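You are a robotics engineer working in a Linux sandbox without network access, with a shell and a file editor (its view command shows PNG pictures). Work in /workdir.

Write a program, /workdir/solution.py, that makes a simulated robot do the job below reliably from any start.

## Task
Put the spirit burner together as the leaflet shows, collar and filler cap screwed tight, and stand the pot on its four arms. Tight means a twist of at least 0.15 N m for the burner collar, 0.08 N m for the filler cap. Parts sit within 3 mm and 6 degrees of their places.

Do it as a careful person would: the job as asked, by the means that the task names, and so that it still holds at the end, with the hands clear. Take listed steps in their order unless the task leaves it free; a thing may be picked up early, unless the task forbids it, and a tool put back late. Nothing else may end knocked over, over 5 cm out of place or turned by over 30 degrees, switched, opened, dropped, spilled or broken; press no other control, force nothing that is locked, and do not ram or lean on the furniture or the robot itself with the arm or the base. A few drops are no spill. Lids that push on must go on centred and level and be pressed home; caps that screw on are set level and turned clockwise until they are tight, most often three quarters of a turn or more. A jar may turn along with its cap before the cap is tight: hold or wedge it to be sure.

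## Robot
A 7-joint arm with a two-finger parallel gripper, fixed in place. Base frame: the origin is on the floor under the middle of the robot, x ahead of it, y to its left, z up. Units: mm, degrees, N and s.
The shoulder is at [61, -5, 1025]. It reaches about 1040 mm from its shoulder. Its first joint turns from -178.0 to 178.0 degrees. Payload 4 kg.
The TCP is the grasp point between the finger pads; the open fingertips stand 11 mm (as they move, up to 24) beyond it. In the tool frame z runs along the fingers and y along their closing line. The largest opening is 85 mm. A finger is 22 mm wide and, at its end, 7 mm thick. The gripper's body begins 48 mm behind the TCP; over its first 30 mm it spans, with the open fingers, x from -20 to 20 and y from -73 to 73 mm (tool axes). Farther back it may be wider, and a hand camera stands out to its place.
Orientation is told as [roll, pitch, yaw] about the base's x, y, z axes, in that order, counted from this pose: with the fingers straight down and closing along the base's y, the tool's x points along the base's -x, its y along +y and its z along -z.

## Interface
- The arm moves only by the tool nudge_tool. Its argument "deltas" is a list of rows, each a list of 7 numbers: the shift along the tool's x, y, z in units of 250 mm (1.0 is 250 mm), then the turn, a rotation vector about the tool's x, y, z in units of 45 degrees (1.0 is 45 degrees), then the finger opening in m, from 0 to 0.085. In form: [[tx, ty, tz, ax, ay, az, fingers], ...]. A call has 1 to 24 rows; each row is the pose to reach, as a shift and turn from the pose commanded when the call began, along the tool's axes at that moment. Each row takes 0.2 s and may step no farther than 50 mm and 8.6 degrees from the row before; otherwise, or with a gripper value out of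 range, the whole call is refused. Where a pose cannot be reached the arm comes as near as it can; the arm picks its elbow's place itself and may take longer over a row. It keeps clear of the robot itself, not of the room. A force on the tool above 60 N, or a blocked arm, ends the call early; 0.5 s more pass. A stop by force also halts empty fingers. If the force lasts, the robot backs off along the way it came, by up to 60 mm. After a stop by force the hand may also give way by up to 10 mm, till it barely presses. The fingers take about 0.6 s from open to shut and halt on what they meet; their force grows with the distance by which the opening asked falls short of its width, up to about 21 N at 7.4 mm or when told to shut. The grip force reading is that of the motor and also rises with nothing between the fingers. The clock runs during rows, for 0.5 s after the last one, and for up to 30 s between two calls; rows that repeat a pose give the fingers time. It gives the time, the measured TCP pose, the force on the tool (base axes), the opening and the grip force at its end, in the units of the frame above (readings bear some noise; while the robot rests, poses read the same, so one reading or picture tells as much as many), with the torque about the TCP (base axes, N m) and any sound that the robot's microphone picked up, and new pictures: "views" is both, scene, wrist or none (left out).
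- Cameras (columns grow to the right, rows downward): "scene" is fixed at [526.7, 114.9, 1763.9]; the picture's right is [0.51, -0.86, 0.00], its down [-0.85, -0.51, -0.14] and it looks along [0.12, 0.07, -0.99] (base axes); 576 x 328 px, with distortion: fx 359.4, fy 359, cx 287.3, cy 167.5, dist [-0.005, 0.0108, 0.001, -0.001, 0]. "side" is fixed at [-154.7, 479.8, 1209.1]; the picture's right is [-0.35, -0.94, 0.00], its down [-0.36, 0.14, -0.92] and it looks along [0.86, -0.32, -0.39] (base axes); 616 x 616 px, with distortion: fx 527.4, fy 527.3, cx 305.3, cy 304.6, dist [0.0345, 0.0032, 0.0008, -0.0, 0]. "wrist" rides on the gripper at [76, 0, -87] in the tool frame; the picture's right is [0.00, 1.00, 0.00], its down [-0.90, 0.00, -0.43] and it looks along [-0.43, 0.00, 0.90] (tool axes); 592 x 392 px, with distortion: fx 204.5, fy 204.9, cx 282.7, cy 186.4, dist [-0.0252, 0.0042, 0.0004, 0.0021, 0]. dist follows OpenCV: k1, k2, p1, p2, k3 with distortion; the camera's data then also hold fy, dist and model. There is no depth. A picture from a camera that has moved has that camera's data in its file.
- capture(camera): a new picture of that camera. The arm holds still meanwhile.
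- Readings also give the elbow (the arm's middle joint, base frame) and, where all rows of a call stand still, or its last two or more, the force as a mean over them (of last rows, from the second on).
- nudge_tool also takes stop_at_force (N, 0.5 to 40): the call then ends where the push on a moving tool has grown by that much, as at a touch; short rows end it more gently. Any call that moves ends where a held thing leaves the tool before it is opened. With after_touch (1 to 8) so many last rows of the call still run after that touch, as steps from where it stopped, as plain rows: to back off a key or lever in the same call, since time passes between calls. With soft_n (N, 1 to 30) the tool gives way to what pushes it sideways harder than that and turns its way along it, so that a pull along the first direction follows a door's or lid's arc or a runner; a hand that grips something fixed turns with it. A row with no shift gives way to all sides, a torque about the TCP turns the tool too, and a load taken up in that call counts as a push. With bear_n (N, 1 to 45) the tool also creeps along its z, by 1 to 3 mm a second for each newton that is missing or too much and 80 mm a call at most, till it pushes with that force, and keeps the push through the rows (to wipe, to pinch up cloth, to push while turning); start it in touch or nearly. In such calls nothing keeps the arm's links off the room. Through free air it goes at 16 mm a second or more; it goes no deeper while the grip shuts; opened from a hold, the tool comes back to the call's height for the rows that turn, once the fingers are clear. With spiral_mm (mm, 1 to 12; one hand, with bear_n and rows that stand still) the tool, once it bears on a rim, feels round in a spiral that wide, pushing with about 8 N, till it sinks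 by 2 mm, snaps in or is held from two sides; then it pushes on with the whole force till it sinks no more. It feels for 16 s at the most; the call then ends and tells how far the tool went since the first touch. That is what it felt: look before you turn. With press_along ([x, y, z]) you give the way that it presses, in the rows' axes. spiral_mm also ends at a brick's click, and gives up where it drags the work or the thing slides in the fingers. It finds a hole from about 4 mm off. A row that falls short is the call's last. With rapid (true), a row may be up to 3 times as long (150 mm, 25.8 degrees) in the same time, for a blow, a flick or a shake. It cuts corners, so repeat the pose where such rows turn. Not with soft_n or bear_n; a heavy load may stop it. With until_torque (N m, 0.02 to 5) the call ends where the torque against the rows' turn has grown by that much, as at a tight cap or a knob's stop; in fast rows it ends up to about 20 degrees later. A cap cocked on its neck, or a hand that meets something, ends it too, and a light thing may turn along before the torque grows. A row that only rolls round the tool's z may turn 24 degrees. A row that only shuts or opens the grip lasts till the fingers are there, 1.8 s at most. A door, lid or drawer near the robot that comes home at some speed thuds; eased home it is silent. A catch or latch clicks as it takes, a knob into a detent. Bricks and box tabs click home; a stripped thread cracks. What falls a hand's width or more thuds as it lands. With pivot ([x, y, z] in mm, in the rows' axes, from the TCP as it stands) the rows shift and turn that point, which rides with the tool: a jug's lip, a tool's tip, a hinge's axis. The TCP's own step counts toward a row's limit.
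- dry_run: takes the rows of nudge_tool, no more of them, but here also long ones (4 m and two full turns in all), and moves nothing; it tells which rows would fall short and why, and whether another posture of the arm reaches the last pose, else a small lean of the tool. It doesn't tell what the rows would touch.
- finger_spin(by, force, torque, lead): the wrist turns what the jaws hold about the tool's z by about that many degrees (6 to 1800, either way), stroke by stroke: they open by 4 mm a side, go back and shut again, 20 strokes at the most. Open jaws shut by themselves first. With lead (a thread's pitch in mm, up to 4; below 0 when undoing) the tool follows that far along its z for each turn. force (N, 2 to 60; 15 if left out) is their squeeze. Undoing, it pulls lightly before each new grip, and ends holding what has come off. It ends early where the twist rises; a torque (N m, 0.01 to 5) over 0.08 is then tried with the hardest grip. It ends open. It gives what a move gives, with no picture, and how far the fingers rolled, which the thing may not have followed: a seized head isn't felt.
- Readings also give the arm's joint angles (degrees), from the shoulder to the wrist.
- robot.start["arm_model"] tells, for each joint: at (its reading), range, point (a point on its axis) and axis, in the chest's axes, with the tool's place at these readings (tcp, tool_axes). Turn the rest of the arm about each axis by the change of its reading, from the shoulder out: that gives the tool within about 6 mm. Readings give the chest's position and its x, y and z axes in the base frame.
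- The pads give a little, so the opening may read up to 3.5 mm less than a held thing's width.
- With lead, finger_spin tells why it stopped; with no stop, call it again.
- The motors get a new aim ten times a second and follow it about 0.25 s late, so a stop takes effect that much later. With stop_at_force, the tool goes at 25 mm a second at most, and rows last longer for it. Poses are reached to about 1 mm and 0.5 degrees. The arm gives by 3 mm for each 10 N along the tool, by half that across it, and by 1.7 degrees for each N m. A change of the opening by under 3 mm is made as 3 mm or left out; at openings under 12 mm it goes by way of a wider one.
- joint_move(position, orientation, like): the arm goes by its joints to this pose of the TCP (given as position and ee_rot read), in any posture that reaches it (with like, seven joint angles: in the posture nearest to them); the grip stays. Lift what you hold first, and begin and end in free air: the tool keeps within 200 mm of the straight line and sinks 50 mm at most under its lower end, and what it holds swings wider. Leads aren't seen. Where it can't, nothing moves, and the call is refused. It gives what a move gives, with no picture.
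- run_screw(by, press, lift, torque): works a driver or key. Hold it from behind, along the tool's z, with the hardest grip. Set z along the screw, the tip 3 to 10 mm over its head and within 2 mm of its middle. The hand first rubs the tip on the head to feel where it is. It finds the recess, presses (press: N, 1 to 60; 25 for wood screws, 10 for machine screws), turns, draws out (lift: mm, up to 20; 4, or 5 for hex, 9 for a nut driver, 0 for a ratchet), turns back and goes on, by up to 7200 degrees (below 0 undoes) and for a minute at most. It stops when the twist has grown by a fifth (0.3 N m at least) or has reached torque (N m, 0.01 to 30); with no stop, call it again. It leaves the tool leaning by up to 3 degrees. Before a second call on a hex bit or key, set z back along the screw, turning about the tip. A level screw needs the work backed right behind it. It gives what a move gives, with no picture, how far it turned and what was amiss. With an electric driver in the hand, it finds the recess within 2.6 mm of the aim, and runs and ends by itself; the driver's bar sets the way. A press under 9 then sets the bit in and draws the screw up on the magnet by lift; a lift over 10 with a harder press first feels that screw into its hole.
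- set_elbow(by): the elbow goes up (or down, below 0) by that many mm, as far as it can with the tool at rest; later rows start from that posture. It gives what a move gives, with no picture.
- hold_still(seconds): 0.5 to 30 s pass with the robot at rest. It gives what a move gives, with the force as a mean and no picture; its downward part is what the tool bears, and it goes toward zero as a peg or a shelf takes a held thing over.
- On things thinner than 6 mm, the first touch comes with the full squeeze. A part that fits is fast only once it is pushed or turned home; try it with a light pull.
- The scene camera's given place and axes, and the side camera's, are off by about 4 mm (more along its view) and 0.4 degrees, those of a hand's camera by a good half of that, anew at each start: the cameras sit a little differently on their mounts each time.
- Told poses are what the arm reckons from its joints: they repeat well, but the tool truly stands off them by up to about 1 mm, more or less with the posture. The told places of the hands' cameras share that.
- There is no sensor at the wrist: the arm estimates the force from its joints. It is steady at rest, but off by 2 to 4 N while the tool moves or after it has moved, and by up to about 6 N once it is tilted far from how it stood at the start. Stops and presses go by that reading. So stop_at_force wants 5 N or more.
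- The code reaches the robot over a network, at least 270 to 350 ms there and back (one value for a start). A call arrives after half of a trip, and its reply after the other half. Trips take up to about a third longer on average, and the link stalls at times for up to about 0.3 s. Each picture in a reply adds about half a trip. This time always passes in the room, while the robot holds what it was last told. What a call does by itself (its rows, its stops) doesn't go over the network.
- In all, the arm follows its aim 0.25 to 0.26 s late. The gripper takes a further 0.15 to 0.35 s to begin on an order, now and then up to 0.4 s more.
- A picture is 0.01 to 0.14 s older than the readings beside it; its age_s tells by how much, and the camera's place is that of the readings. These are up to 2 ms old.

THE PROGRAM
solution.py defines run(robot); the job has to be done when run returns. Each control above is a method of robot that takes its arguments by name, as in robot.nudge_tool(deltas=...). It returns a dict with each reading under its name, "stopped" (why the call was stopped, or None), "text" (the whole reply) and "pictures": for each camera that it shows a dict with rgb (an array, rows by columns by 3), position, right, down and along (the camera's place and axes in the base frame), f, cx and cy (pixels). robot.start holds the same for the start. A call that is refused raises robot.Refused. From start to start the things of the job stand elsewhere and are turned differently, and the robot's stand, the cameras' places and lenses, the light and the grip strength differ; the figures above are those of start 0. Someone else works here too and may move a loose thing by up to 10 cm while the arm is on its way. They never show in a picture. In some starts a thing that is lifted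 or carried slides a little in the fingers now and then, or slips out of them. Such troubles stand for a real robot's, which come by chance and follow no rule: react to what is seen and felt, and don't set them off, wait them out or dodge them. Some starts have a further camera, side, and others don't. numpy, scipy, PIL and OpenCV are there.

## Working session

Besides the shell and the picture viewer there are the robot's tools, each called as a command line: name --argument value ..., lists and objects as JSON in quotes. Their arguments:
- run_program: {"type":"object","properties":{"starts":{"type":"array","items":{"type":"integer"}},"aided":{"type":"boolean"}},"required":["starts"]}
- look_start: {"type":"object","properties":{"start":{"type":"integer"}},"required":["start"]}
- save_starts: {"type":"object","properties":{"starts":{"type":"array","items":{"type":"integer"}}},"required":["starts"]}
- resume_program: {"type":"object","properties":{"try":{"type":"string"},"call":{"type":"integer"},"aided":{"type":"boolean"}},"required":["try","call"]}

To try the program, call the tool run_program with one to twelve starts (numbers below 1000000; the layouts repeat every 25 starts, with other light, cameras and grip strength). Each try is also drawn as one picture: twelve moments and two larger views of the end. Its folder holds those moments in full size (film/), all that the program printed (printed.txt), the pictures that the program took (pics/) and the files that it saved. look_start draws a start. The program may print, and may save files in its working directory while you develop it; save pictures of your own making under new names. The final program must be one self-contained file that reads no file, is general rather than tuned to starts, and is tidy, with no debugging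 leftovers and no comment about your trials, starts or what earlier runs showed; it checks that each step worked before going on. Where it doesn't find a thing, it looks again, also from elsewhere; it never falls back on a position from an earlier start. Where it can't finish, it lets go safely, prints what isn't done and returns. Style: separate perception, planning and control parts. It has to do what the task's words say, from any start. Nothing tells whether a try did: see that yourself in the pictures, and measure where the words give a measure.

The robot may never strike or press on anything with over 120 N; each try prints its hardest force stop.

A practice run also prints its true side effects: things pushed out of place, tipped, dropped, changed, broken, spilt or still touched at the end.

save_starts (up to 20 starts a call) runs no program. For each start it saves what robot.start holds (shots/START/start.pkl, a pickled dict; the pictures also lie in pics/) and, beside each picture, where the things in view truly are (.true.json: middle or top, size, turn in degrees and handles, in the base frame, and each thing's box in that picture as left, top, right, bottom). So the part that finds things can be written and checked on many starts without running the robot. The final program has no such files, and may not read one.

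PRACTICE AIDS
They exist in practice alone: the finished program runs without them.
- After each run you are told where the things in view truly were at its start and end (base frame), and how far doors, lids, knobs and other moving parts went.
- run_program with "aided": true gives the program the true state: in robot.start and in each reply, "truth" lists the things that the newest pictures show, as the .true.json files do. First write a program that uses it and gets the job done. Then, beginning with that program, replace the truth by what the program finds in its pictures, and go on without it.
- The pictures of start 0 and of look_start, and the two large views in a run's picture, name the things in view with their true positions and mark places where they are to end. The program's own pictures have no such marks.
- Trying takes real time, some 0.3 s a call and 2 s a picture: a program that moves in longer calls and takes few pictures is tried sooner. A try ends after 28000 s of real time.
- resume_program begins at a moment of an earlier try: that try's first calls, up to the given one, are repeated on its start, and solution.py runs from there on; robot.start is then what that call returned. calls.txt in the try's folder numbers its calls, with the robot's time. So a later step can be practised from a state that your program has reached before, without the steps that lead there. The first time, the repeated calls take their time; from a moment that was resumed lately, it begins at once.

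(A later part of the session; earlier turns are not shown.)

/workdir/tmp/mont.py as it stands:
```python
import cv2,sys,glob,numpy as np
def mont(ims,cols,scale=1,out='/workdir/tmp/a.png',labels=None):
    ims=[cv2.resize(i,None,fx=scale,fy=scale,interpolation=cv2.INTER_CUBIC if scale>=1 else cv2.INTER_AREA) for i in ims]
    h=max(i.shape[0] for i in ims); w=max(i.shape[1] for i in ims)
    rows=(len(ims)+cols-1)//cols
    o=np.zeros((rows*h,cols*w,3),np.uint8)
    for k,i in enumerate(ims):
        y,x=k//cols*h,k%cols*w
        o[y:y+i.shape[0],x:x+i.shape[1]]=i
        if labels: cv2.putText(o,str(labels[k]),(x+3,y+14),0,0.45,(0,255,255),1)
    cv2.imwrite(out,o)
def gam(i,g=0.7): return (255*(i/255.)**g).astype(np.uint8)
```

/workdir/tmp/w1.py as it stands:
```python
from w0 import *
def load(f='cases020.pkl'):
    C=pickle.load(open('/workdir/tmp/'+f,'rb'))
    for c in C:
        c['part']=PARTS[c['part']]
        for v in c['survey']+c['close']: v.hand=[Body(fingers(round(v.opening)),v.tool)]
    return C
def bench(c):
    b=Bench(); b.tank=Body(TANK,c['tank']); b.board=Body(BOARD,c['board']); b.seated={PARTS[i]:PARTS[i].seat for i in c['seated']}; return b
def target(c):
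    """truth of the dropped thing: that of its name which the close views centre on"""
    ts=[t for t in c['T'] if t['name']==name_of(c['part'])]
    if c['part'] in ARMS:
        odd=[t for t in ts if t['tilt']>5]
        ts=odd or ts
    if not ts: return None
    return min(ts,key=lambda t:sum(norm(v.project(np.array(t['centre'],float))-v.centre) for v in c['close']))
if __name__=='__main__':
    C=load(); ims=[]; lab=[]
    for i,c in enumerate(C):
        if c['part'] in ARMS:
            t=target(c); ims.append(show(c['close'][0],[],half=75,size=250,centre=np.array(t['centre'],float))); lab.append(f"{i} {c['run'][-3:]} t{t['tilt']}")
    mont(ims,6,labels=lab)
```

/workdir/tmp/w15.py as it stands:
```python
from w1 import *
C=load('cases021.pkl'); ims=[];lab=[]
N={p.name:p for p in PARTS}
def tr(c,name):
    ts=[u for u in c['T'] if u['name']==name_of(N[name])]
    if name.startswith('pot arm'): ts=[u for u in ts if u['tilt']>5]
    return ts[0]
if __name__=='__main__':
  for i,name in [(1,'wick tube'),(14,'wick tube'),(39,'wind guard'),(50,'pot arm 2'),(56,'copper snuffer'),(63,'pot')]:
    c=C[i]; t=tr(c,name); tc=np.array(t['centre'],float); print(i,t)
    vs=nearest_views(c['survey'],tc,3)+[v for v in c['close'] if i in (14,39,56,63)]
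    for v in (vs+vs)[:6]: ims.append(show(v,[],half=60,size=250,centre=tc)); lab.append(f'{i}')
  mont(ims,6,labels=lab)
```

```bash
cd /workdir; cat src/5_planning.py src/7_control.py
```

```text
# ======================================================================================
# Planning
# ======================================================================================

DOWN = np.diag([1.0, -1, -1])
MOST_ROLL = 162
MOST_LEAN = 60
LEAST_REACH, MOST_REACH = 270, 731
STEP, CARRY_STEP = 45, 18
LIFT = 30
HOVER = 13
SAG = 8
PITCHES = [*np.arange(-180, -20, 7.5), *range(-20, 21, 2), *np.arange(22.5, 180, 7.5)]
REGRIP_COST = 4
STROKE = 100
# The board's surroundings are not known. For bands of height over the board: how far beyond its edge the hand may go.
LEEWAY = ((-np.inf, 68, 26), (68, 195, 40), (195, 285, 140))


def pointing_down(heading):
    """The tool's axes with the fingers straight down and the camera's side toward a heading."""
    return turn(Z * heading) @ DOWN


def lean_and_heading(axes):
    lean = turn_between(-Z, axes[:, 2])
    return lean, bearing(turn(-lean) @ axes[:, 0])


def plain_roll(tool):
    """About what the last joint reads at a pose that does not lean."""
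    return wrap(lean_and_heading(tool.R)[1] - bearing(tool.p - SHOULDER))


def to_wrist(tool):
    return tool.p - WRIST_LENGTH * tool.axis - SHOULDER


def strain(tool):
    """0 where the arm takes a pose with ease, more near its limits and infinite beyond them."""
    reach = to_wrist(tool)
    length, left = norm(reach), unit(np.cross(Z, reach))
    if not LEAST_REACH < length < MOST_REACH or norm(reach[:2]) < 150:
        return np.inf
    dip = np.arccos((length ** 2 + FOREARM ** 2 - UPPER_ARM ** 2) / (2 * length * FOREARM))
    forearm = turn(left * np.degrees(dip)) @ unit(reach)
    hinge = np.cross(forearm, tool.axis)
    hinge *= np.copysign(1, hinge @ left)
    roll = np.degrees(np.arctan2(tool.R[:, 0] @ hinge, tool.R[:, 0] @ np.cross(tool.axis, hinge)))
    roll, bend = max(abs(roll), abs(plain_roll(tool))), angle_between(forearm, tool.axis)
    if roll > MOST_ROLL or bend > 110:
        return np.inf
    swing = angle_between(hinge, left)
    return max(0, roll - 100) / 40 + max(0, length - 710) / 25 + max(0, bend - 95) / 15 + max(0, swing - 45) / 30


def within_reach(tool):
    """The pose leaned outward as little as it takes to reach it."""
    outward = np.cross(unit(at_height(tool.p - SHOULDER, 0)), Z)
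    leaned = (tool.turned(outward * lean, tool.p) for lean in range(0, 45, 2))
    return next((pose for pose in leaned if norm(to_wrist(pose)) < MOST_REACH - 6), tool)


def turning(start, goal):
    """The cost of rolling the wrist from one pose to another."""
    return abs(plain_roll(goal) - plain_roll(start)) / 200


def passage(start, goals, joint, step=STEP, swing=8):
    """Poses along straight lines through the goals, turning the way that keeps the last joint in range."""
    poses, roll = [], joint + wrap(plain_roll(start) - joint)
    for goal in goals:
        (lean, heading), (new_lean, new_heading) = lean_and_heading(start.R), lean_and_heading(goal.R)
        change = wrap(new_heading - heading)
        if abs(change) > 20:
            change += 360 * round((plain_roll(goal) - roll - change) / 360)
        count = int(max(norm(goal.p - start.p) / step, np.hypot(change, 1.3 * norm(new_lean - lean)) / swing)) + 1
        for share in np.arange(1, count + 1) / count:
            axes = turn(lean + share * (new_lean - lean)) @ pointing_down(heading + share * change)
            poses.append(Pose(start.p + share * (goal.p - start.p), axes))
        start, roll = goal, roll + change + wrap(plain_roll(goal) - roll - change)
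    return poses


def cheapest(options, appraise, patience=400):
    """The best of the options, pairs of a cost and an item. appraise gives an item's further cost and its result.

    Once one will do, only so many more are tried as patience allows.
    """
    least, best = np.inf, None
    for cost, item in sorted(options, key=lambda option: option[0]):
        patience -= least < np.inf
        if cost >= least or patience < 0:
            break
        further, result = appraise(item)
        if cost + further < least:
            least, best = cost + further, result
    return least, best


@functools.cache
def hand_points(opening):
    """Points all over the hand, and how far each has to stay from the ground."""
    solids = (*fingers(opening).solids, *HAND_BODY)
    margins = [0.6] * 2 + [1.5] * 6 + [8] * (len(solids) - 8)
    points = [s.pose.to_outer(np.vstack([s.corners[:12], s.rims[0][::1 + int(np.sqrt(2 * margin))]]))
              for s, margin in zip(solids, margins)]
    tips = itertools.product((-PAD_HALF_WIDTH, PAD_HALF_WIDTH), (-opening / 2 - 4, opening / 2 + 4), [tip_reach(opening)])
    points[0] = np.vstack([points[0], list(tips)])
    return np.vstack(points), np.concatenate([np.full(len(p), margin) for p, margin in zip(points, margins)])


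@functools.cache
def approaches(part):
    """The ways to come at a part: each a hold, the tool's pitch against its line and the tool's pose on the part."""
    found = []
    for hold in part.holds:
        for closing, pitch in itertools.product(hold.closings, PITCHES):
            way = turn(closing * pitch) @ -hold.line
            axes = np.transpose([np.cross(closing, way), closing, way])
            found.append((hold, pitch, Pose(hold.centre + way * (hold.depth - tip_reach(hold.width)), axes)))
    return found


@functools.cache
def bites(hold, pitch):
    """Where the hold's centre may lie on the pads, with the tool pitched against its line; each with a cost."""
    line = np.linspace(-0.5, 0.5, 25) * hold.length

    def contact(side, depth, angle):
        back = depth + line * np.cos(np.radians(angle))
        inside = np.min([PAD_HALF_WIDTH - abs(side + line * np.sin(np.radians(angle))), back, PAD_LENGTH - back], axis=0)
        return np.clip(inside / 4, 0, 1).mean() * (inside.max() > 1.5)

    found = []
    for side, deeper in itertools.product((0, -3, 3, -6, 6, -9, 9), np.arange(-9, 9.1, 1.5)):
        share = contact(side, hold.depth + deeper, pitch) / contact(0, hold.depth, 0)
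        if share > 0.15:
            cost = 3 * max(0, 1 - share) + (side / 8) ** 2 + abs(deeper) / 10
            found.append((cost, np.array([side, 0, tip_reach(hold.width) - hold.depth - deeper])))
    # A thin plate that lies flat can only be nipped with the pads' lowest corners.
    if hold.plate and 30 <= abs(pitch) <= 90:
        down = turn(Y * np.copysign(90 - abs(pitch), pitch)) @ Z
        corner = np.array([PAD_HALF_WIDTH * np.sign(round(down[0], 2)), 0, tip_reach(hold.width)])
        found.append((3, corner - 1.1 * down))
    return found


def settings(part, axis, regrip=REGRIP_COST):
    """The tool's leans that set a part down, given its axis in the tool's frame. Each comes with a cost, which counts
    the further grips that it takes to stand the part up."""
    found = []
    for lean in np.arange(-50, 51, 2.5):
        tilt = angle_between(DOWN @ turn(Y * lean) @ axis, Z)
        steep = abs(lean) / 100 + max(0, abs(lean) - 42) / 8
        if tilt < 0.45 * part.tipping:
            found.append((steep + 4 * tilt / part.tipping, lean))
        elif 80 < tilt < 110:
            found.append((steep + regrip + abs(tilt - 92) / 15, lean))
        elif tilt > 170:
            found.append((steep + 2 * regrip + (180 - tilt) / 15, lean))
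    return sorted(found)[:5]


@dataclass
class Grip:
    """A part in the hand: its pose in the tool's frame, and whether it goes to its seat, a slot or the board so."""
    part: Thing
    held: Pose
    width: float
    opening: float
    goal: str

    @property
    def stand_off(self):
        """The tool's step back that takes the fingertips well clear of the part."""
        return Pose(Z * (self.held.to_outer(self.part.shape.solids[0].corners)[:, 2].min() - tip_reach(self.width) - 22))

    @property
    def screwing(self):
        """Whether the part is one that screws on, and lies on the tool's axis."""
        return bool(self.part.torque) and self.held.tilt > 178 and norm(self.held.p[:2]) < 1.2


def central_grip(part):
    """The plain grip from above."""
    hold = part.holds[0]
    return Grip(part, Pose(Z * (hold.centre[2] + tip_reach(hold.width) - hold.depth), DOWN), hold.width, hold.width + 12, "seat")


class Planner:
    """Chooses where to look from, how to grip, where to set down and which way to go."""

    def __init__(self, bench):
        self.bench = bench
        self.taken_from = collections.defaultdict(list)

    def trespass(self, points):
        beyond, heights = self.bench.beyond(points), points[:, 2] - self.bench.level
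        return sum(beyond[(heights > low) & (heights <= high)].max(initial=free) - free for low, high, free in LEEWAY) / 10

    def crowding(self, points, room, without=None):
        """0 where the points have that much room to all things, more as they come closer, infinite at a touch."""
        gaps = np.array([body.gap(points, room) for body in self.bench.bodies(without)])
        return np.inf if gaps.min() < 0.3 else 3 * ((1 - gaps / room) ** 2).sum()

    def hazard(self, tool, opening, room, without=None):
        points, margins = hand_points(round(opening))
        points = tool.to_outer(points)
        if (points[:, 2] - margins < self.bench.ground(points, 1)).any():
            return np.inf
        return self.crowding(points, room, without)

    def exposure(self, tool, opening, room, without=None):
        """All that speaks against a pose of the hand."""
        return self.trespass(tool.to_outer(hand_points(round(opening))[0])) + self.hazard(tool, opening, room, without)

    def route(self, start, goal, joint, opening, grip=None):
        """Poses from the start to the goal, no higher than it takes to keep clear."""
        def appraise(vias):
            poses, cost = passage(start, vias, joint, 18), 0
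            for tool in poses[:-1]:
                points = tool.to_outer(hand_points(round(opening))[0])
                if grip:
                    load = (tool @ grip.held).to_outer(grip.part.shape.skin)
                    points = np.vstack([points, load, load - Z * SAG])
                low = max(0, self.bench.level + 20 - points[:, 2].min()) / 5
                out_of_reach = not LEAST_REACH - 8 < norm(to_wrist(tool)) < MOST_REACH + 2
                cost += min(self.crowding(points, 22), 300) + (self.trespass(points) + low) / 3 + 100 * out_of_reach
            return cost, passage(start, vias, joint, CARRY_STEP if grip else STEP)

        board, options = self.bench.board.pose, [(0, [goal])]
        inner = np.r_[np.maximum(BOARD_HALF - 100, 0), 0]
        middle = board.to_outer(np.clip(board.to_inner((start.p + goal.p) / 2), -inner, inner))
        for level in {max(start.p[2], goal.p[2], self.bench.level + rise) for rise in (0, 90, 120, 150, 190, 230)}:
            up, over = (within_reach(Pose(at_height(end.p, level), end.R)) for end in (start, goal))
            turning_round = [within_reach(Pose(at_height(middle, level), end.R)) for end in (start, goal)]
            climb = (2 * level - start.p[2] - goal.p[2]) / 300
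            options += [(climb + 0.1, [up, over, goal]), (climb + 1, [up, *turning_round, over, goal])]
        return cheapest(options, appraise)[1]

    def vantage(self, start, point, size, eyes):
        """The best pose for seeing all within a size of a point from one of the eyes, pairs of a cost and a place."""
        outward = np.cross(unit(at_height(point - SHOULDER, 0)), Z)
        around = point + size * np.array([X, -X, Y, -Y, 0 * Z])
        options = []
        for heading, lean in itertools.product(range(0, 360, 30), (0, 15, 30)):
            axes = turn(outward * lean) @ pointing_down(heading)
            extra = lean / 40 + turning(start, Pose(point, axes))
            for cost, eye in eyes:
                x, y, z = (point - eye) @ axes @ CAMERA_MOUNT.R
                if abs(x) < 0.85 * z and 1.6 * size - 0.7 * z < y < 0.6 * z:
                    options.append((cost + extra, Pose(eye - axes @ CAMERA_MOUNT.p, axes)))

        def appraise(tool):
            cost = strain(tool)
            if cost < np.inf:
                eye = tool.to_outer(CAMERA_MOUNT.p)
                blockers = [Body(fingers(round(FULL_OPENING)), tool),
                            *[body for body in self.bench.bodies() if body.gap(around, 2) == 2]]
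                cost += 3 * np.any([body.hides(eye, around) for body in blockers], axis=0).mean()
                cost += self.exposure(tool, FULL_OPENING, 25)
            return cost, tool

        return cheapest(options, appraise)[1]

    def lookouts(self, start, body, count):
        """Poses that show a body from near by and from different sides."""
        point, size = body.middle, max(15, 0.6 * body.shape.radius)
        rays = [turn(Z * side) @ turn(Y * slant) @ Z for slant in (20, 36) for side in range(0, 360, 30)] + [Z]
        chosen, poses = [], []
        for _ in range(count):
            eyes = []
            for ray, rise in itertools.product(rays, (0, 40, 90)):
                apart = min([angle_between(ray, other) for other in chosen] or [20 + angle_between(ray, Z)])
                eyes.append((max(0, 55 - apart) / 15 + rise / 50, point + ray / ray[2] * (118 + 1.6 * size + rise)))
            tool = self.vantage(poses[-1] if poses else start, point, size, eyes)
            if tool is not None:
                poses.append(tool)
                chosen.append(unit(tool.to_outer(CAMERA_MOUNT.p) - point))
        return poses

    def stations(self, round_number):
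        """Two rows of poses that show the board and its edges from above, other ones in each round."""
        board = self.bench.board.pose
        if board.to_inner(SHOULDER)[1] > 0:
            board = board @ upright(0 * Z, 180)
        end, far, swing = ((230, 135, 0), (265, 170, 25), (200, 170, -25))[round_number % 3]
        row = np.linspace(-end, end, 4)
        eyes = [Pose(board.to_outer((x, y, 300)), pointing_down(board.yaw + 90 + angle))
                for xs, y, angle in ((row[::-1], far - 210, swing), (row, far, 0)) for x in xs]
        return [within_reach(eye @ Pose(-CAMERA_MOUNT.p)) for eye in eyes]

    def allot_arms(self):
        """The arms are all alike: shares them out among the free sockets so that the robot is strained least."""
        bench = self.bench
        parts = [part for part in ARMS if part in bench.loose]
        racked = [bench.loose[part] for part in parts if part in bench.stowed]

        @functools.cache
        def effort(part, body):
            ends = [bench.tank.pose @ part.seat] + [body.pose] * (body in racked)
            holds, steepest, count = (part.holds[:1], 20, 8) if body in racked else (part.holds[:2], 45, 1)
            costs = [abs(pitch) / 30 + sum(strain((end @ tool).shifted(Z * LIFT)) for end in ends)
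                     for hold, pitch, tool in approaches(part)
                     if hold in holds and abs(pitch) <= steepest and (body.pose @ tool).tilt > 130]
            return np.minimum(sorted(costs + [10])[:count], 10).mean()

        order = min(itertools.permutations(bench.loose[part] for part in parts), key=lambda bodies: sum(map(effort, parts, bodies)))
        bench.loose.update(zip(parts, order))
        bench.stowed = bench.stowed - set(ARMS) | {part for part in parts if bench.loose[part] in racked}

    def grip(self, start, part, body, tries=0):
        """The best grip on a part: one that takes it to its seat, else one that sets it down in a better way. The
        more tries it has had, the more it counts to get on."""
        options, regrip = [], REGRIP_COST * np.clip(tries, 1, 3)
        self.taken_from[part].append(body.pose)
        for hold, pitch, on_part in approaches(part):
            tool, axes = body.pose @ on_part, on_part.R.T
            lean = 180 - tool.tilt
            if lean > MOST_LEAN:
                continue
            cost = max(strain(tool), strain(tool.shifted(Z * LIFT))) + part.holds.index(hold) / 2 + lean / 50
            cost += turning(start, tool) + 4 * abs(tool.R[2, 1])
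            cost += self.trespass(tool.to_outer(hand_points(round(min(hold.width + 14, FULL_OPENING)))[0]))
            standing = body.pose.tilt < 5 and abs(pitch) <= 30
            slender = not part.tipping and abs(pitch) <= 50
            if hold.line[2] and (standing or slender):
                options.append((cost + abs(pitch) / 30 + bool(pitch and part.torque), (hold, pitch, axes, "seat")))
            if slender and part in ARMS and part not in self.bench.stowed:
                options.append((cost + abs(pitch) / 30 + regrip, (hold, pitch, axes, "slot")))
            for further, _ in settings(part, axes[:, 2], regrip)[:1]:
                options.append((cost + regrip + further, (hold, pitch, axes, "board")))
        return cheapest(options, lambda option: self.appraise_grip(part, body, *option), 60)[1]

    def appraise_grip(self, part, body, hold, pitch, axes, goal):
        """The cost and the grip for the best place of the part on the pads, with the tool turned as given."""
        def appraise(option):
            place, spare = option
            grip = Grip(part, Pose(place - axes @ hold.centre, axes), hold.width, min(hold.width + spare, FULL_OPENING), goal)
            tool = body.pose @ grip.held.inverse()
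            for opening, back in ((grip.width, 0), (grip.width + 6, 0), *[(grip.opening, back) for back in (0, 12, 30)]):
                points, margins = hand_points(round(opening))
                points = tool.to_outer(points - Z * back)
                if (points[:, 2] - margins < self.bench.ground(points, 1)).any():
                    return np.inf, None
                if opening > grip.width and body.gap(points, 2) < 2:
                    return np.inf, None
            return max(self.hazard(tool.shifted(tool.axis * -back), grip.opening, 6, part) for back in (0, 15, 35)), grip

        options = [(bite_cost + spare_cost, (place, spare)) for bite_cost, place in bites(hold, pitch)
                   for spare_cost, spare in ((0, 14), (0.6, 8)) if not (goal == "seat" and place[0] and part.torque)]
        cost, grip = cheapest(options, appraise, 12)
        if grip and goal != "board":
            berths = [self.bench.seat(part)] if goal == "seat" else self.bench.free_slots(part)
            docking = self.docking(body.pose @ grip.held.inverse(), grip, berths, patience=0)[0]
            cost += docking if part.keyed or docking == np.inf else 0
        return cost, grip

    def docking(self, start, grip, berths, patience=72):
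        """The cost of the best of the berths for a gripped part, and that berth with the part turned the best way. For a
        part that screws on, that is where each stroke begins."""
        part, options = grip.part, []
        for berth, yaw in itertools.product(berths, [0] if part.keyed else range(0, 360, 5 if grip.screwing else 15)):
            berth = replace(berth, seat=berth.seat @ upright(0 * Z, yaw))
            tool = berth.host.pose @ berth.seat @ grip.held.inverse()
            options.append((turning(start, tool) / 2, (berth, tool)))

        def appraise(option):
            berth, tool = option
            poses = [tool.turned(-Z * angle, tool.p) for angle in (np.linspace(0, STROKE, 5) if grip.screwing else [0])]
            cost = max(map(strain, [*poses, tool.shifted(Z * (berth.entry + HOVER - berth.seat.p[2]))]))
            if cost < np.inf:
                cost += max(self.exposure(pose, grip.width + 12, 8, part) for pose in poses)
            return cost, berth

        return cheapest(options, appraise, patience)

    def resting(self, start, grip):
        """The tool's pose for setting a part down on a free spot of the board, as nearly upright as may be."""
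        part, bench = grip.part, self.bench
        places = bench.board.pose.to_outer(grid(*(BOARD_HALF - 45), 25).reshape(-1, 3))
        free = np.min([body.shape.distance(body.pose.to_inner(places + Z * 4)) for body in bench.bodies(part)], axis=0)
        costs = norm(places - start.p) / 400 + np.maximum(0, part.shape.radius + 55 - free) / 15
        costs += np.maximum(0, bench.beyond(places) + 90) / 50
        hand, margins = hand_points(round(grip.width))
        options = []
        for cost, lean in settings(part, grip.held.axis) or [(0, 0)]:
            leaning = Pose(R=DOWN @ turn(Y * lean))
            body = Body(part.shape, leaning @ grip.held)
            foot = body.corners[:, 2].min()
            lowest = min(foot, (leaning.to_outer(hand)[:, 2] - margins).min())
            leaning = leaning.shifted(-at_height(body.pose.to_outer(part.shape.heart), lowest))
            for index, heading in itertools.product(np.argsort(costs)[:30], range(0, 360, 30)):
                tool = upright(places[index], heading) @ leaning
                options.append((cost + (foot - lowest) / 5 + costs[index] + turning(start, tool), (tool, places[index])))

        def appraise(option):
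            tool, place = option
            body = Body(part.shape, tool @ grip.held)
            cost = max(strain(tool), strain(tool.shifted(Z * 60)))
            if cost < np.inf:
                cost += self.exposure(tool.shifted(Z), grip.opening, 20, part) + self.crowding(body.corners, 25, part)
            if cost < np.inf and body.pose.tilt > 60:
                side = bearing(body.pose.axis)
                next_grip = upright(place + Z * 32 + direction(side) * 18, side) @ Pose(R=turn(Y * 47) @ pointing_down(180))
                cost += min(6, strain(next_grip) + self.exposure(next_grip, grip.opening, 10, part))
                cost += 3 * sum(norm(body.pose.p - pose.p) < 50 and angle_between(body.pose.axis, pose.axis) < 40
                                for pose in self.taken_from[part])
            return cost, tool

        return cheapest(options, appraise)[1]
# ======================================================================================
# Control
# ======================================================================================


class Mishap(Exception):
    """A step went wrong in a way that a fresh look and another try may mend."""


class Arm:
    """Moves the tool through poses of the base frame and keeps the latest readings."""

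    def __init__(self, robot):
        self.robot = robot
        self.mount = Mount()
        self.reading = robot.start
        self.aim = self.tool
        self.opening = min(FULL_OPENING, self.width)

    @property
    def tool(self):
        angles = Rotation.from_euler("xyz", self.reading["ee_rot"], degrees=True)
        return Pose(self.reading["position"], angles.as_matrix() @ pointing_down(180))

    @property
    def width(self):
        return self.reading["gripper_width"]

    @property
    def force(self):
        return np.array(self.reading.get("mean force") or self.reading["ft_force"])

    @property
    def roll(self):
        return self.reading["joint angles"][6]

    @property
    def stopped(self):
        return self.reading.get("stopped") or ""

    def view(self):
        """The hand camera's picture of where the arm now stands."""
        pictures = self.reading.get("pictures") or {}
        picture = pictures.get("wrist") or self.robot.capture(camera="wrist")["pictures"]["wrist"]
        return View(picture, self.mount, self.tool, self.width)

    def order(self, name, **arguments):
        try:
            self.reading = getattr(self.robot, name)(**arguments)
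        except self.robot.Refused as refusal:
            raise Mishap(f"the robot refused: {refusal}") from None

    def rows(self, poses):
        steps = [self.aim.inverse() @ pose for pose in poses]
        return [[*map(float, np.r_[step.p / 250, turn_vector(step.R) / 45, self.opening / 1000])] for step in steps]

    def send(self, poses, look=False, **options):
        """Runs through the poses, one a row. Tells whether the tool got to the last one."""
        for first in range(0, len(poses), 24):
            batch = poses[first:first + 24]
            views = "wrist" if look and first + 24 >= len(poses) else "none"
            self.order("nudge_tool", deltas=self.rows(batch), views=views, **options)
            goal, tool = batch[-1], self.tool
            miss, twist = tool.p - goal.p, turn_vector(tool.R @ goal.R.T)
            # The readings scatter about the commanded pose, so a small miss moves the reckoning only a little.
            trust = 1 if self.reading["stopped"] or norm(miss) > 1.5 or norm(twist) > 1 else 0.25
            self.aim = Pose(goal.p + trust * miss, turn(trust * twist) @ goal.R)
            if self.reading["stopped"] or norm(miss) > 5 or norm(twist) > 3:
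                return False
        return True

    def move(self, *goals, step=STEP, look=False, **options):
        poses = passage(self.aim, goals, self.roll, step)
        return self.send(poses + poses[-1:], look, **options)

    def set_opening(self, opening):
        self.opening = float(np.clip(opening, 0, FULL_OPENING))
        self.send([self.aim] * 3)

    def feel_down(self):
        """Bears down and feels round for a way in."""
        self.send([self.aim] * 3, bear_n=10, spiral_mm=4, press_along=[*map(float, -Z @ self.aim.R)])
        self.aim = self.tool

    def spin(self, angle, torque):
        """Makes a stroke on a thread, clockwise or, below 0, back. Tells whether it met the torque."""
        self.order("finger_spin", by=angle, lead=float(np.copysign(THREAD_LEAD, angle)), torque=torque)
        self.aim, self.opening = self.tool, self.width
        return "twist" in self.stopped
```

```bash
cd /workdir; cat src/8_job.py; cat dev/hooks.py dev/e9.py; cat tmp/w18.py
```

```text
# ======================================================================================
# The job
# ======================================================================================


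class Stuck(Exception):
    """The job cannot be finished."""


class Job:
    """Takes the parts in the leaflet's order: finds each, brings it to its seat and checks that it sits there."""

    def __init__(self, robot):
        self.arm, self.bench = Arm(robot), Bench()
        self.planner = Planner(self.bench)
        self.grip = None
        self.surveys = 0
        self.rejected = collections.defaultdict(list)
        self.tries = collections.Counter()
        self.done = set()

    # ---- Getting about and looking

    def travel(self, goal, look=False):
        arm = self.arm
        for _ in range(2):
            poses = self.planner.route(arm.aim, goal, arm.roll, arm.opening, self.grip)
            if arm.send(poses + poses[-1:], look):
                return
            if arm.stopped:
                raise Mishap(arm.stopped)
        raise Mishap("the arm fell short")

    def look_from(self, poses):
        self.arm.opening = FULL_OPENING
        views = []
        for pose in poses:
            try:
                self.travel(pose, look=True)
            except Mishap:
                if self.arm.stopped:
                    raise
            views.append(self.arm.view())
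        return views

    def glance(self, place, heading):
        """A view from high up, for when nothing is yet known of the bench."""
        arm = self.arm
        goal = within_reach(Pose(place, pointing_down(heading)))
        level = max(arm.aim.p[2], place[2])
        above = [Pose(at_height(end.p, level), pointing_down(lean_and_heading(end.R)[1])) for end in (arm.aim, goal)]
        arm.move(*map(within_reach, above), goal, look=True)
        return arm.view()

    def arrive(self):
        """Finds the tank and the board, and learns from the tank how the hand's camera sits."""
        arm, pictures = self.arm, self.arm.reading["pictures"]
        arm.opening, level = FULL_OPENING, arm.aim.p[2]
        fixed = [View(pictures[name]) for name in pictures if name != "wrist"]
        sweep = (self.glance(at_height(SHOULDER + direction(side) * reach, level), side)
                 for reach in (450, 620) for side in (0, 40, -40, 80, -80))
        for view in itertools.chain(fixed, [arm.view()], sweep):
            place = spot_tank(view)
            if place is not None:
                outward = bearing(place - SHOULDER)
                view = self.glance(place + Z * 290 - direction(outward) * 30, outward)
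                place = spot_tank(view)
            if place is None:
                continue
            balance(view, place)
            views = [view] + [self.glance(place + Z * 200 + direction(outward + side) * 110, outward) for side in (90, -90)]
            views += [self.glance(place + Z * 90, outward + side) for side in (0, 90, -90)]
            tank = find_tank(place, views, arm.mount)
            print('tank', tank.pose.p, tank.pose.yaw, edge_support(tank, views), arm.mount.pose.p)  # dev
            if edge_support(tank, views) > 0.55:
                self.bench.tank, self.bench.board = tank, find_board(views, tank)
                return
            arm.mount.pose = CAMERA_MOUNT
        raise Stuck("the tank was not found")

    def survey(self):
        TAG[0] = 'survey'  # dev
        views = self.look_from(self.planner.stations(self.surveys))
        self.surveys += 1
        self.follow_tank(nearest_views(views, self.bench.tank.middle), firmly=False)
        take_stock(views, self.bench, self.rejected)
        self.planner.allot_arms()
        dev_stock(self)  # dev

    def follow_tank(self, views, firmly=True):
        """Brings the tank's pose up to date, and tells whether it stood where it was thought to stand."""
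        bench, tool = self.bench, self.arm.tool
        others = list(bench.things().values()) + ([Body(self.grip.part.shape, tool @ self.grip.held)] if self.grip else [])
        tank = track_tank(bench.tank.pose, views, others)
        support, change = edge_support(tank, views, others), bench.tank.pose.inverse() @ tank.pose
        print('   tank moved', tank.pose.p - bench.tank.pose.p, wrap(tank.pose.yaw - bench.tank.pose.yaw), support)  # dev
        if support > 0.5:
            still = norm(change.p) < 3 and abs(change.yaw) < 3
            if firmly or not still:
                bench.tank.pose = tank.pose
            return still
        place, views = bench.tank.pose.p, []
        for side in (-40, 40):
            self.travel(within_reach(Pose(place + Z * 230, pointing_down(bearing(place - SHOULDER) + side))), look=True)
            views.append(self.arm.view())
        places = [found for found in map(spot_tank, views) if found is not None]
        tanks = [find_tank(at_height(found, bench.level), views) for found in places + [place]]
        bench.tank.pose = max(tanks, key=lambda body: edge_support(body, views)).pose
        if edge_support(bench.tank, views) < 0.35:
            raise Stuck("the tank is no longer to be seen")
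        return False

    def locate(self, part):
        """The part as it lies now, seen from near by, and those views."""
        bench = self.bench
        for _ in range(5):
            if part not in bench.things():
                self.survey()
            body = bench.things().get(part)
            if body is None:
                continue
            TAG[0] = 'locate ' + part.name  # dev
            views, others = self.look_from(self.planner.lookouts(self.arm.aim, body, 3)), bench.bodies(part)
            if part in bench.stowed:
                body, share = fit_stowed(part, body.pose, views, others), 1
            elif bench.seated.pop(part, None):
                body, share = fit(body, views, FREE, others=others), 1
            else:
                body, share, _ = recognise(part, body.pose.to_outer(part.shape.heart), views, bench)
            support = edge_support(body, views, [bench.board, *others])
            dev_found(self, part, body, share, support)  # dev
            if support > 0.42 and share > 0.2 and share + support > 0.95:
                bench.loose[part] = body
                return body, views
            self.rejected[part].append(bench.loose.pop(part, body).middle)
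            bench.stowed.discard(part)
        raise Stuck(f"the {part.name} was not found")

    # ---- Taking and leaving

    def pick(self, part, body, views):
        arm, bench = self.arm, self.bench
        grip = self.planner.grip(arm.aim, part, body, self.tries[part])
        if grip is None:
            raise Mishap("there is no room to grip it")
        print('   grip', grip.goal, grip.held.p, grip.held.tilt, grip.width, grip.opening)  # dev
        TAG[0] = 'pick ' + part.name  # dev
        arm.opening = grip.opening
        self.travel(within_reach(body.pose @ grip.held.inverse() @ grip.stand_off), look=True)
        others, last, unloaded = [bench.board, *bench.bodies(part)], [arm.view()], arm.force[2]
        still = fit(Body(part.shape, body.pose), last, (2, 2, FIXED, FIXED, FIXED, FIXED), (3, 2), others)
        print('   still', still.pose.p - body.pose.p, edge_support(still, last, others))  # dev
        if edge_support(still, last, others) < 0.3:
            raise Mishap("it is no longer there")
        fit(body, views + last, (2, 2, FIXED, FIXED, FIXED, FIXED), (2, 2), others)
        tool = body.pose @ grip.held.inverse()
        if not arm.move(tool, step=5, stop_at_force=8) and norm(arm.aim.p - tool.p) > 3:
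            raise Mishap("the fingers met something")
        # To get a flat thing the fingertips have to feel for the ground.
        if not arm.stopped and body.corners[:, 2].max() < bench.ground(body.middle) + 6.5:
            arm.move(tool.shifted(-Z * 9), step=1, stop_at_force=6)
        if arm.stopped:
            arm.move(arm.aim.shifted(Z * 0.8))
        grip.held = grip.held.shifted(arm.tool.to_inner(tool.p) * (1, 0, 1))
        arm.set_opening(0)
        if abs(arm.width - grip.width + 0.5) > min(3.5, 0.7 * grip.width):
            raise Mishap("the fingers did not close on it")
        grip.width, self.grip = arm.width, grip
        self.lift(last, unloaded)

    def lift(self, views, unloaded):
        """Lifts the part just gripped, and puts it back if the tank or its holder comes up with it. The views and the
        force unloaded are from just before the grip."""
        arm, bench, part = self.arm, self.bench, self.grip.part
        holder, start = bench.holder(part), arm.aim
        del bench.loose[part]
        bench.stowed.discard(part)
        TAG[0] = 'lift ' + part.name  # dev
        arm.move(start.shifted(Z * LIFT), step=10, look=holder is not None)
        if arm.stopped:
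            raise Mishap(arm.stopped)
        heavy = bench.over_tank((start @ self.grip.held).p) and arm.force[2] < unloaded - 6
        if holder: print('   holder', still_shown(holder, views), still_shown(holder, [arm.view()]))  # dev
        if heavy or holder and still_shown(holder, [arm.view()]) < still_shown(holder, views) / 2:
            arm.move(start, step=3)
            if heavy and part.torque:
                bench.seated[part] = part.seat
            self.let_go()
            raise Mishap("what it stands in came up with it")

    def holds(self):
        return self.grip is not None and self.arm.width > self.grip.width - min(3, self.grip.width / 2)

    def check_grip(self):
        """Looks whether the part still lies in the fingers as it did, and takes note if it has slid."""
        if not self.holds():
            raise Mishap("it slipped out of the fingers")
        grip, view = self.grip, self.arm.view()
        drop = slide(grip.part.shape, grip.held, view)
        if drop: print('   SLID', drop)  # dev
        grip.held = grip.held.shifted(-Z * drop @ view.tool.R)
        dev_hand(self)  # dev

    def let_go(self):
        """Opens the fingers and draws them off what they held."""
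        arm, grip = self.arm, self.grip
        arm.set_opening(max(arm.width, grip.width + 10))
        self.grip = None
        arm.move(within_reach(arm.aim @ grip.stand_off), step=10)

    def dock(self, berths):
        """Lowers the part in the hand into one of the berths, feeling for the way in if it stands on a rim."""
        arm, grip = self.arm, self.grip
        berth = self.planner.docking(arm.aim, grip, berths)[1]
        if berth is None:
            raise Mishap("its place cannot be reached so")
        depth, on_tank = berth.seat.p[2] + THREAD_DEPTH * bool(grip.part.torque), berth.host is self.bench.tank

        def tool_at(level):
            place = at_height(berth.seat.to_outer(Y * aside), level)
            return berth.host.pose @ Pose(place, berth.seat.R) @ grip.held.inverse()

        def height():
            return berth.host.pose.to_inner((arm.tool @ grip.held).p)[2]

        TAG[0] = 'dock ' + grip.part.name  # dev
        # The rack's slots are narrow and the rack is light: there it tries a little to the side instead of pressing.
        for aside in (0, 0, 0) if on_tank else (0, 0.9, -0.9, 0.4, -0.4):
            self.travel(tool_at(berth.entry + HOVER), look=True)
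            self.check_grip()
            if not on_tank:
                fit(berth.host, [arm.view()], STANDING, others=[Body(grip.part.shape, arm.tool @ grip.held)])
            elif not self.follow_tank([arm.view()]):
                continue
            arm.move(tool_at(berth.entry + 5), step=3, stop_at_force=7)
            if not arm.stopped:
                arm.move(tool_at(depth - 2.5), step=1.5, stop_at_force=7)
            print('   down', berth.host.pose.to_inner((arm.tool @ grip.held).p) - at_height(berth.seat.p, depth))  # dev
            if on_tank and self.holds() and height() > berth.rim - 2:
                arm.feel_down()
                print('   SPIRAL', berth.host.pose.to_inner((arm.tool @ grip.held).p) - at_height(berth.seat.p, depth))  # dev
            if height() < berth.entry - (3 if on_tank else 12) or not self.holds():
                return
            arm.move(arm.aim.shifted(Z * max(4, berth.entry + HOVER - height())), step=5)
        raise Mishap("it did not go down into its place")

    def lay_down(self):
        """Puts the part in the hand on a free spot of the board."""
        arm = self.arm
        TAG[0] = 'rest ' + self.grip.part.name  # dev
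        tool = self.planner.resting(arm.aim, self.grip)
        if tool is None:
            raise Stuck(f"there is no room to set the {self.grip.part.name} down")
        self.travel(tool.shifted(Z * 25), look=True)
        self.check_grip()
        if arm.move(tool.shifted(Z * 6), step=3, stop_at_force=8):
            arm.move(tool.shifted(-Z * 0.3), step=1.2, stop_at_force=7)
        if not self.holds():
            raise Mishap("it slipped out of the fingers")

    def put_aside(self, slots):
        """Leaves the part in the hand in one of the slots, or else on the board."""
        part = self.grip.part
        if self.planner.docking(self.arm.aim, self.grip, slots)[1]:
            self.dock(slots)
            self.bench.stowed.add(part)
        else:
            self.lay_down()
        self.bench.loose[part] = Body(part.shape, self.arm.tool @ self.grip.held)
        self.let_go()

    def free_hand(self):
        """After a mishap: gets the hand empty and up from the bench."""
        arm, bench = self.arm, self.bench
        if self.grip and (self.grip.part in bench.seated or not self.holds()):
            self.let_go()
        elif not self.grip and arm.opening == 0:
            arm.set_opening(arm.width + 14)
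        rise = np.clip(bench.level + 130 - arm.aim.p[2], 0, 60)
        arm.move(within_reach(arm.aim.shifted(rise * (Z if self.grip else -arm.aim.axis))), step=10)
        if self.grip:
            self.put_aside([])

    # ---- Putting together

    def take_hold(self, part):
        """Brings the open fingers from above round a part that stands on its thread."""
        arm, grip = self.arm, central_grip(part)
        berth = self.planner.docking(arm.aim, grip, [self.bench.seat(part)])[1]
        if berth is None:
            raise Stuck(f"the {part.name} cannot be reached from above")
        on_tank = (berth.seat @ grip.held.inverse()).shifted(Z * THREAD_DEPTH)
        arm.opening = grip.opening
        self.travel(within_reach(self.bench.tank.pose @ on_tank @ grip.stand_off), look=True)
        if not self.follow_tank([arm.view()]) or not arm.move(self.bench.tank.pose @ on_tank, step=5, stop_at_force=8):
            raise Mishap("the fingers did not get round it")
        self.grip = grip

    def screw(self, part, loosen):
        """Turns a part that stands on its thread, stroke by stroke, and tells whether it got tight."""
        arm = self.arm
        TAG[0] = 'screw ' + part.name  # dev
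        if self.grip and not self.grip.screwing:
            self.let_go()
        if not self.grip:
            self.take_hold(part)
        start = arm.aim
        for _ in range(2 * loosen):
            arm.set_opening(self.grip.opening)
            arm.move(start.turned(-Z * STROKE, start.p))
            arm.spin(-STROKE, 2 * part.torque)
        for stroke in range(16):
            if stroke or loosen:
                arm.opening = max(arm.opening, self.grip.width + 10)
                arm.move(start.shifted(-Z * min(THREAD_DEPTH, THREAD_LEAD * stroke * STROKE / 360)))
            if arm.spin(STROKE, part.torque):
                print('   tight after', stroke + 1)  # dev
                return True
        return False

    def inspect(self, part):
        """Looks from two sides whether a part sits on its seat. If not, notes where it is instead."""
        bench = self.bench
        TAG[0] = 'check ' + part.name  # dev
        bench.seated[part] = part.seat
        views = self.look_from(self.planner.lookouts(self.arm.aim, bench.things()[part], 2))
        self.follow_tank(views)
        body, shift, angle, support = off_seat(part, views, bench)
        there = is_there(part, body, views, bench.bodies(part))
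        print('   SITS', shift @ bench.tank.pose.R, angle, support, there)  # dev
        if there and norm(shift) < 2.8 and angle < 5.5:
            return True
        print(f"{part.name}: it does not sit in its place")
        if there and support > 0.55 and (norm(shift[:2]) < 5 or not part.torque):
            bench.seated[part] = bench.tank.pose.inverse() @ body.pose
        else:
            bench.loose[part] = Body(part.shape, bench.tank.pose @ bench.seated.pop(part))
        return False

    def advance(self, part):
        """Takes a part to its seat, or as far toward it as one grip allows."""
        bench = self.bench
        caught = bool(part.torque) and part in bench.seated
        if not caught:
            self.pick(part, *self.locate(part))
            if self.grip.goal != "seat":
                self.put_aside(bench.free_slots(part) if self.grip.goal == "slot" else [])
                return
            self.dock([bench.seat(part)])
        bench.seated[part] = part.seat
        fast = not part.torque or (caught or self.holds()) and self.screw(part, loosen=caught)
        if self.grip:
            self.let_go()
        if self.inspect(part) and fast:
            self.done.add(part)

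    def recover(self, part):
        """After a mishap: empties the hand and takes stock anew. A lost part may have fallen into its place."""
        self.free_hand()
        if part not in self.bench.loose and self.inspect(part) and not part.torque:
            self.done.add(part)
        self.survey()

    def next_part(self):
        """The leaflet's next part. An arm that lies about goes before those in the rack, unless it proves hard."""
        left = [part for part in PARTS if part not in self.done]
        if left[0] not in ARMS:
            return left[0]
        return min((part for part in left if part in ARMS),
                   key=lambda part: 4.5 if part in self.bench.stowed else self.tries[part])

    def assemble(self):
        in_order = True
        while len(self.done) < len(PARTS):
            if in_order:
                part = self.next_part()
            self.tries[part] += 1
            if self.tries[part] > 12:
                raise Stuck(f"the {part.name} could not be put in its place")
            print('=====', part.name)  # dev
            try:
                if in_order:
                    self.advance(part)
                else:
                    self.recover(part)
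                    in_order = True
            except Mishap as mishap:
                print(f"{part.name}: {mishap}")
                in_order = False

    def withdraw(self):
        """Leaves whatever the hand holds on the board and lifts the hand clear."""
        arm = self.arm
        with contextlib.suppress(Mishap, Stuck):
            if self.grip:
                self.free_hand()
        with contextlib.suppress(Mishap):
            if self.grip:
                arm.move(arm.aim.shifted(-Z * 200), step=5, stop_at_force=8)
                self.let_go()
            arm.move(within_reach(arm.aim.shifted(Z * 100)), step=20)


def run(robot):
    job = Job(robot)
    try:
        job.arrive()
        job.survey()
        job.assemble()
        print("The burner is together and the pot stands on it.")
    except (Stuck, Mishap) as reason:
        print(f"Stopped: {reason}. Not done:", ", ".join(part.name for part in PARTS if part not in job.done))
    job.withdraw()


# ---- dev hooks
import pickle as _pk, time as _time
LOG=[]; TAG=['']; TRUTH={}
_f=open('log.txt','a'); _t0=_time.time()
np.set_printoptions(precision=2,suppress=True,linewidth=200)
def print(*a): _f.write(' '.join(f'{x:.2f}' if isinstance(x,float) else str(x) for x in a)+'\n'); _f.flush()
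_known=('time_s','position','ee_rot','ft_force','mean force','moment','gripper_width','grip_force','joint angles','elbow',"joints allow a turn about the tool's z of",'chest position','chest axes')
class Spy:
    def __init__(s,r): s._r=r; s.start=r.start; s.Refused=r.Refused; s.n=0; s.last=r.start; s.note('start',r.start,{})
    def note(s,name,r,k):
        if 'position' in r: s.last=r
        for t in r.get('truth') or []:
            if t['name']!='pot arm' and 'tilt' in t: TRUTH[t['name']]=t
        arms=[t for t in r.get('truth') or [] if t['name']=='pot arm']
        if arms: TRUTH['arms']=arms
        if r.get('pictures'): LOG.append((TAG[0],dict(s.last,pictures=r['pictures'],truth=r.get('truth'),n=s.n)))
        if 'position' in r:
            o={a:b for a,b in k.items() if a not in('deltas','views')}
            print(f"  #{s.n} {r['time_s']:.0f}s",name[:5],len(k.get('deltas',[])),o or '',r['position'],r['ee_rot'],'F',r.get('mean force') or r['ft_force'],r['moment'],'w',r['gripper_width'],r['grip_force'],np.round(r['joint angles']).astype(int).tolist(),'STOP '+r['stopped'] if r['stopped'] else '',f'pic{len(LOG)-1}' if r.get('pictures') else '',*[l for l in r['text'].split('\n') if l.split(':')[0] not in _known and l not in('done','')and l!=r['stopped']])
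        else: print(f'  #{s.n}',name,f'pic{len(LOG)-1}' if r.get('pictures') else r['text'][:300])
    def __getattr__(s,name):
        def f(**k):
            r=getattr(s._r,name)(**k); s.n+=1; s.note(name,r,k); return r
        return f
def dev_truth(part,body):
    ts=TRUTH.get('arms',[]) if part in ARMS else [TRUTH[k] for k in [{'pot':'one cup pot'}.get(part.name,part.name)] if k in TRUTH]
    return min(ts,key=lambda t:norm(body.middle-t['centre'])) if ts else None
def dev_err(part,body):
    t=dev_truth(part,body)
    return f"at {body.middle.round(1)} tilt {body.pose.tilt:.0f}" if t is None else f"err {(body.middle-t['centre']).round(1)} tilt {body.pose.tilt:.0f}/{t['tilt']}"+(' !!!' if norm(body.middle-t['centre'])>6 else '')
def dev_stock(job):
    print('   stock:',' | '.join(th.name.split()[-1]+' '+dev_err(th,b) for th,b in job.bench.loose.items() if '!' in dev_err(th,b) or not TRUTH),'MISSING',[p.name for p in PARTS if p not in job.bench.loose and p not in job.bench.seated])
def dev_found(job,part,body,share,support): print('   FOUND',part.name,dev_err(part,body),float(share),float(support))
def dev_hand(job):
    b=Body(job.grip.part.shape,job.arm.tool@job.grip.held)
    if TRUTH: print('   hand truth',dev_err(job.grip.part,b))
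_run=run
def run(robot):
    try: _run(Spy(robot))
    except Exception:
        import traceback; print(traceback.format_exc()); raise
    finally: print('real',round(_time.time()-_t0)); _pk.dump(LOG,open('log.pkl','wb'))


# ---- drop experiment
_travel=Job.travel
def travel(self,goal,look=False):
    arm=self.arm
    if self.grip and self.grip.part in self.drops:
        self.drops.discard(self.grip.part); part=self.grip.part
        poses=self.planner.route(arm.aim,goal,arm.roll,arm.opening,self.grip)
        k=self.rs.randint(0,len(poses)+1)
        if k: arm.send(poses[:k])
        arm.opening=min(85,self.grip.width+16); arm.send([arm.aim]*5); 
        print('DROP',part.name,k,len(poses),self.bench.tank.pose.to_inner((arm.aim@self.grip.held).p))
        self.grip=None; self.dropped=part.name
        raise Mishap('dropped')
    _travel(self,goal,look)
Job.travel=travel
_survey=Job.survey
def survey(self):
    dropped=getattr(self,'dropped',None); self.dropped=None
    _survey(self)
    if dropped:
        part=[p for p in PARTS if p.name==dropped][0]
        if part in ARMS:
            known=[b.middle for p,b in self.bench.things().items() if p in ARMS and (p in self.bench.seated or p in self.bench.stowed)]
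            seen=[t for _,r in LOG[-8:] for t in r['truth'] or [] if t['name']=='pot arm' and all(norm(k-t['centre'])>8 for k in known)]
            t=seen[-1] if seen else None
        else: t=TRUTH.get({'pot':'one cup pot'}.get(part.name,part.name))
        if t:
            print('LIES',part.name,self.bench.tank.pose.to_inner(t['centre']),t['tilt'],dev_err(part,self.bench.things()[part]) if part in self.bench.things() else 'MISSING')
            if part not in self.bench.things():
                TAG[0]='lies '+part.name
                self.look_from(self.planner.lookouts(self.arm.aim,Body(part.shape,Pose(np.array(t['centre'])-part.shape.middle)),3))
Job.survey=survey
def run(robot):
    job=Job(robot); job.drops=set()
    job.arrive(); job.survey()
    job.rs=np.random.RandomState(int(abs(job.bench.tank.pose.p[0])*1000)%100000)
    job.drops={p for p in PARTS if job.rs.rand()<(0.5 if p.name in('pot','burner collar','filler cap') else 0.3)}
    for _ in range(4):
        try: job.assemble(); break
        except Stuck as e:
            p=job.next_part(); print('STUCK',e); job.done.add(p)
            if p.name=='burner collar': job.done.add(PARTS[3])
            if p in ARMS: job.done.add(PARTS[-1])
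            job.withdraw()
    job.withdraw()
from w15 import *
import warnings,collections; warnings.simplefilter('ignore')
L=[(1,'wick tube'),(2,'wick tube'),(3,'wick tube'),(7,'wick tube'),(14,'wick tube'),(15,'wick tube'),(16,'wick tube'),(21,'wick tube'),(36,'wind guard'),(37,'wind guard'),(38,'wind guard'),(39,'wind guard'),(49,'pot arm 2'),(50,'pot arm 2'),(57,'copper snuffer'),(63,'pot')]
for i,name in L[int(sys.argv[1])::2]:
    c=C[i]; t=tr(c,name); tc=np.array(t['centre'],float); b=bench(c); p=N[name]; t0=time.time()
    take_stock(c['survey'],b,collections.defaultdict(list))
    cands=[q for q in b.loose if name_of(q)==name_of(p)]; s='MISSING'
    if cands:
        q=min(cands,key=lambda q:norm(b.loose[q].middle-tc)); e=norm(b.loose[q].middle-tc); s=f'e{e:.0f} t{b.loose[q].pose.tilt:.0f}/{t["tilt"]} yaw {bearing(b.loose[q].pose.axis):.0f}'
        if e<40 and c['close'] and nearest_views(c['close'],tc):
            body,share,sup=recognise(q,b.loose[q].pose.to_outer(q.shape.heart),c['close'],b)
            s+=f" close e{norm(body.middle-tc):.0f} t{body.pose.tilt:.0f} yaw {bearing(body.pose.axis):.0f} {share:.2f} {sup:.2f}"
    print(i,name,s,round(time.time()-t0),flush=True)
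```

```bash
cd /workdir; cat dev/ed.py; cat tmp/w15.py | head -40; cat dev/lib.py | head -60; cat tmp/w7.py
```

```text
def sub(p,*pairs):
    p='/workdir/src/'+[f for f in __import__('os').listdir('/workdir/src') if f.startswith(str(p))][0]
    s=open(p).read()
    for a,b in zip(pairs[::2],pairs[1::2]):
        assert s.count(a)==1,(p,a,s.count(a)); s=s.replace(a,b)
    open(p,'w').write(s)
def span(p,a,b,new):
    p='/workdir/src/'+[f for f in __import__('os').listdir('/workdir/src') if f.startswith(str(p))][0]
    s=open(p).read(); i=s.index(a); j=s.index(b,i+1) if b else len(s); open(p,'w').write(s[:i]+new+s[j:])
from w1 import *
C=load('cases021.pkl'); ims=[];lab=[]
N={p.name:p for p in PARTS}
def tr(c,name):
    ts=[u for u in c['T'] if u['name']==name_of(N[name])]
    if name.startswith('pot arm'): ts=[u for u in ts if u['tilt']>5]
    return ts[0]
if __name__=='__main__':
  for i,name in [(1,'wick tube'),(14,'wick tube'),(39,'wind guard'),(50,'pot arm 2'),(56,'copper snuffer'),(63,'pot')]:
    c=C[i]; t=tr(c,name); tc=np.array(t['centre'],float); print(i,t)
    vs=nearest_views(c['survey'],tc,3)+[v for v in c['close'] if i in (14,39,56,63)]
    for v in (vs+vs)[:6]: ims.append(show(v,[],half=60,size=250,centre=tc)); lab.append(f'{i}')
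  mont(ims,6,labels=lab)
import glob,pickle,sys,os,time
_src=''.join(l for f in sorted(glob.glob('/workdir/src/*.py')) for l in open(f) if not l.rstrip().endswith('# dev'))
open(f'/workdir/tmp/built{os.getpid()}.tmp','w').write(_src); os.replace(f'/workdir/tmp/built{os.getpid()}.tmp','/workdir/tmp/built.py')
sys.path.insert(0,'/workdir/tmp')
from built import *
import built
from mont import mont,gam
np.set_printoptions(precision=2,suppress=True,linewidth=170)
R0=np.diag([-1.,1.,-1.])
def tool_of(r): return Pose(r['position'],Rotation.from_euler('xyz',r['ee_rot'],degrees=True).as_matrix()@R0)
def views_of(run,mount=None):
    mount=mount or Mount(); out=[]
    for tag,r in pickle.load(open(f'/workdir/runs/{run}/log.pkl','rb')):
        if 'wrist' in r['pictures']:
            v=View(r['pictures']['wrist'],mount,tool_of(r),r['gripper_width']); v.tag=tag; v.r=r; out.append(v)
    return out
def show(v,bodies,half=None,size=320,centre=None,others=(),g=0.75):
    c=bodies[0].middle if centre is None else centre
    half=half or bodies[0].shape.radius*1.5; uv=v.project(c); k=size/2/(half*v.scale(c))
    M=np.array([[k,0,size/2-k*uv[0]],[0,k,size/2-k*uv[1]]])
    im=gam(cv2.warpAffine(np.ascontiguousarray(v.rgb[...,::-1]),M,(size,size),flags=cv2.INTER_CUBIC),g)
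    for b in bodies:
        for u in visible_edges(v,b,others).pixels@M[:,:2].T+M[:,2]: cv2.circle(im,tuple(np.round(u*8).astype(int)),7,(255,40,0),-1,cv2.LINE_AA,3)
    return im
from w1 import *
import warnings,collections; warnings.simplefilter('ignore')
C=load()
idx=([int(x) for x in sys.argv[2:]] or [i for i,c in enumerate(C) if i not in (4,28,44,56,35)])[int(sys.argv[1])::2]
for i in idx:
    c=C[i]; b=bench(c); t=target(c); p=c['part']; views=c['survey']; t0=time.time(); tc=np.array(t['centre'],float)
    if p not in ARMS and norm(Body(p.shape,b.tank.pose@p.seat).middle-tc)<6:
        body,sh,ang,sup=off_seat(p,c['close'][:2],b); print(i,p.name,'seat',is_there(p,body,c['close'][:2],b.bodies(p)),sh.round(1),round(ang),round(sup,2),flush=True); continue
    take_stock(views,b,collections.defaultdict(list))
    bad=[]
    for th in PARTS:
        if th in b.seated: continue
        if th not in b.loose: bad.append('-'+th.name); continue
        ts=[u for u in c['T'] if u['name']==name_of(th)]
        e=min([norm(b.loose[th].middle-u['centre']) for u in ts] or [-1])
        if e>8: bad.append(f'{th.name}:{e:.0f}')
    cands=[q for q in b.loose if name_of(q)==name_of(p)]
    s='MISSING'
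    if cands:
        q=min(cands,key=lambda q:norm(b.loose[q].middle-tc)); e=norm(b.loose[q].middle-tc); s=f'e{e:.0f}'
        if e<40:
            body,share,sup=recognise(q,b.loose[q].pose.to_outer(q.shape.heart),c['close'],b)
            s+=f" close e{norm(body.middle-tc):.0f} t{body.pose.tilt:.0f}/{t['tilt']} {share:.2f} {sup:.2f}"
    print(i,p.name,s,bad,round(time.time()-t0),flush=True)
```

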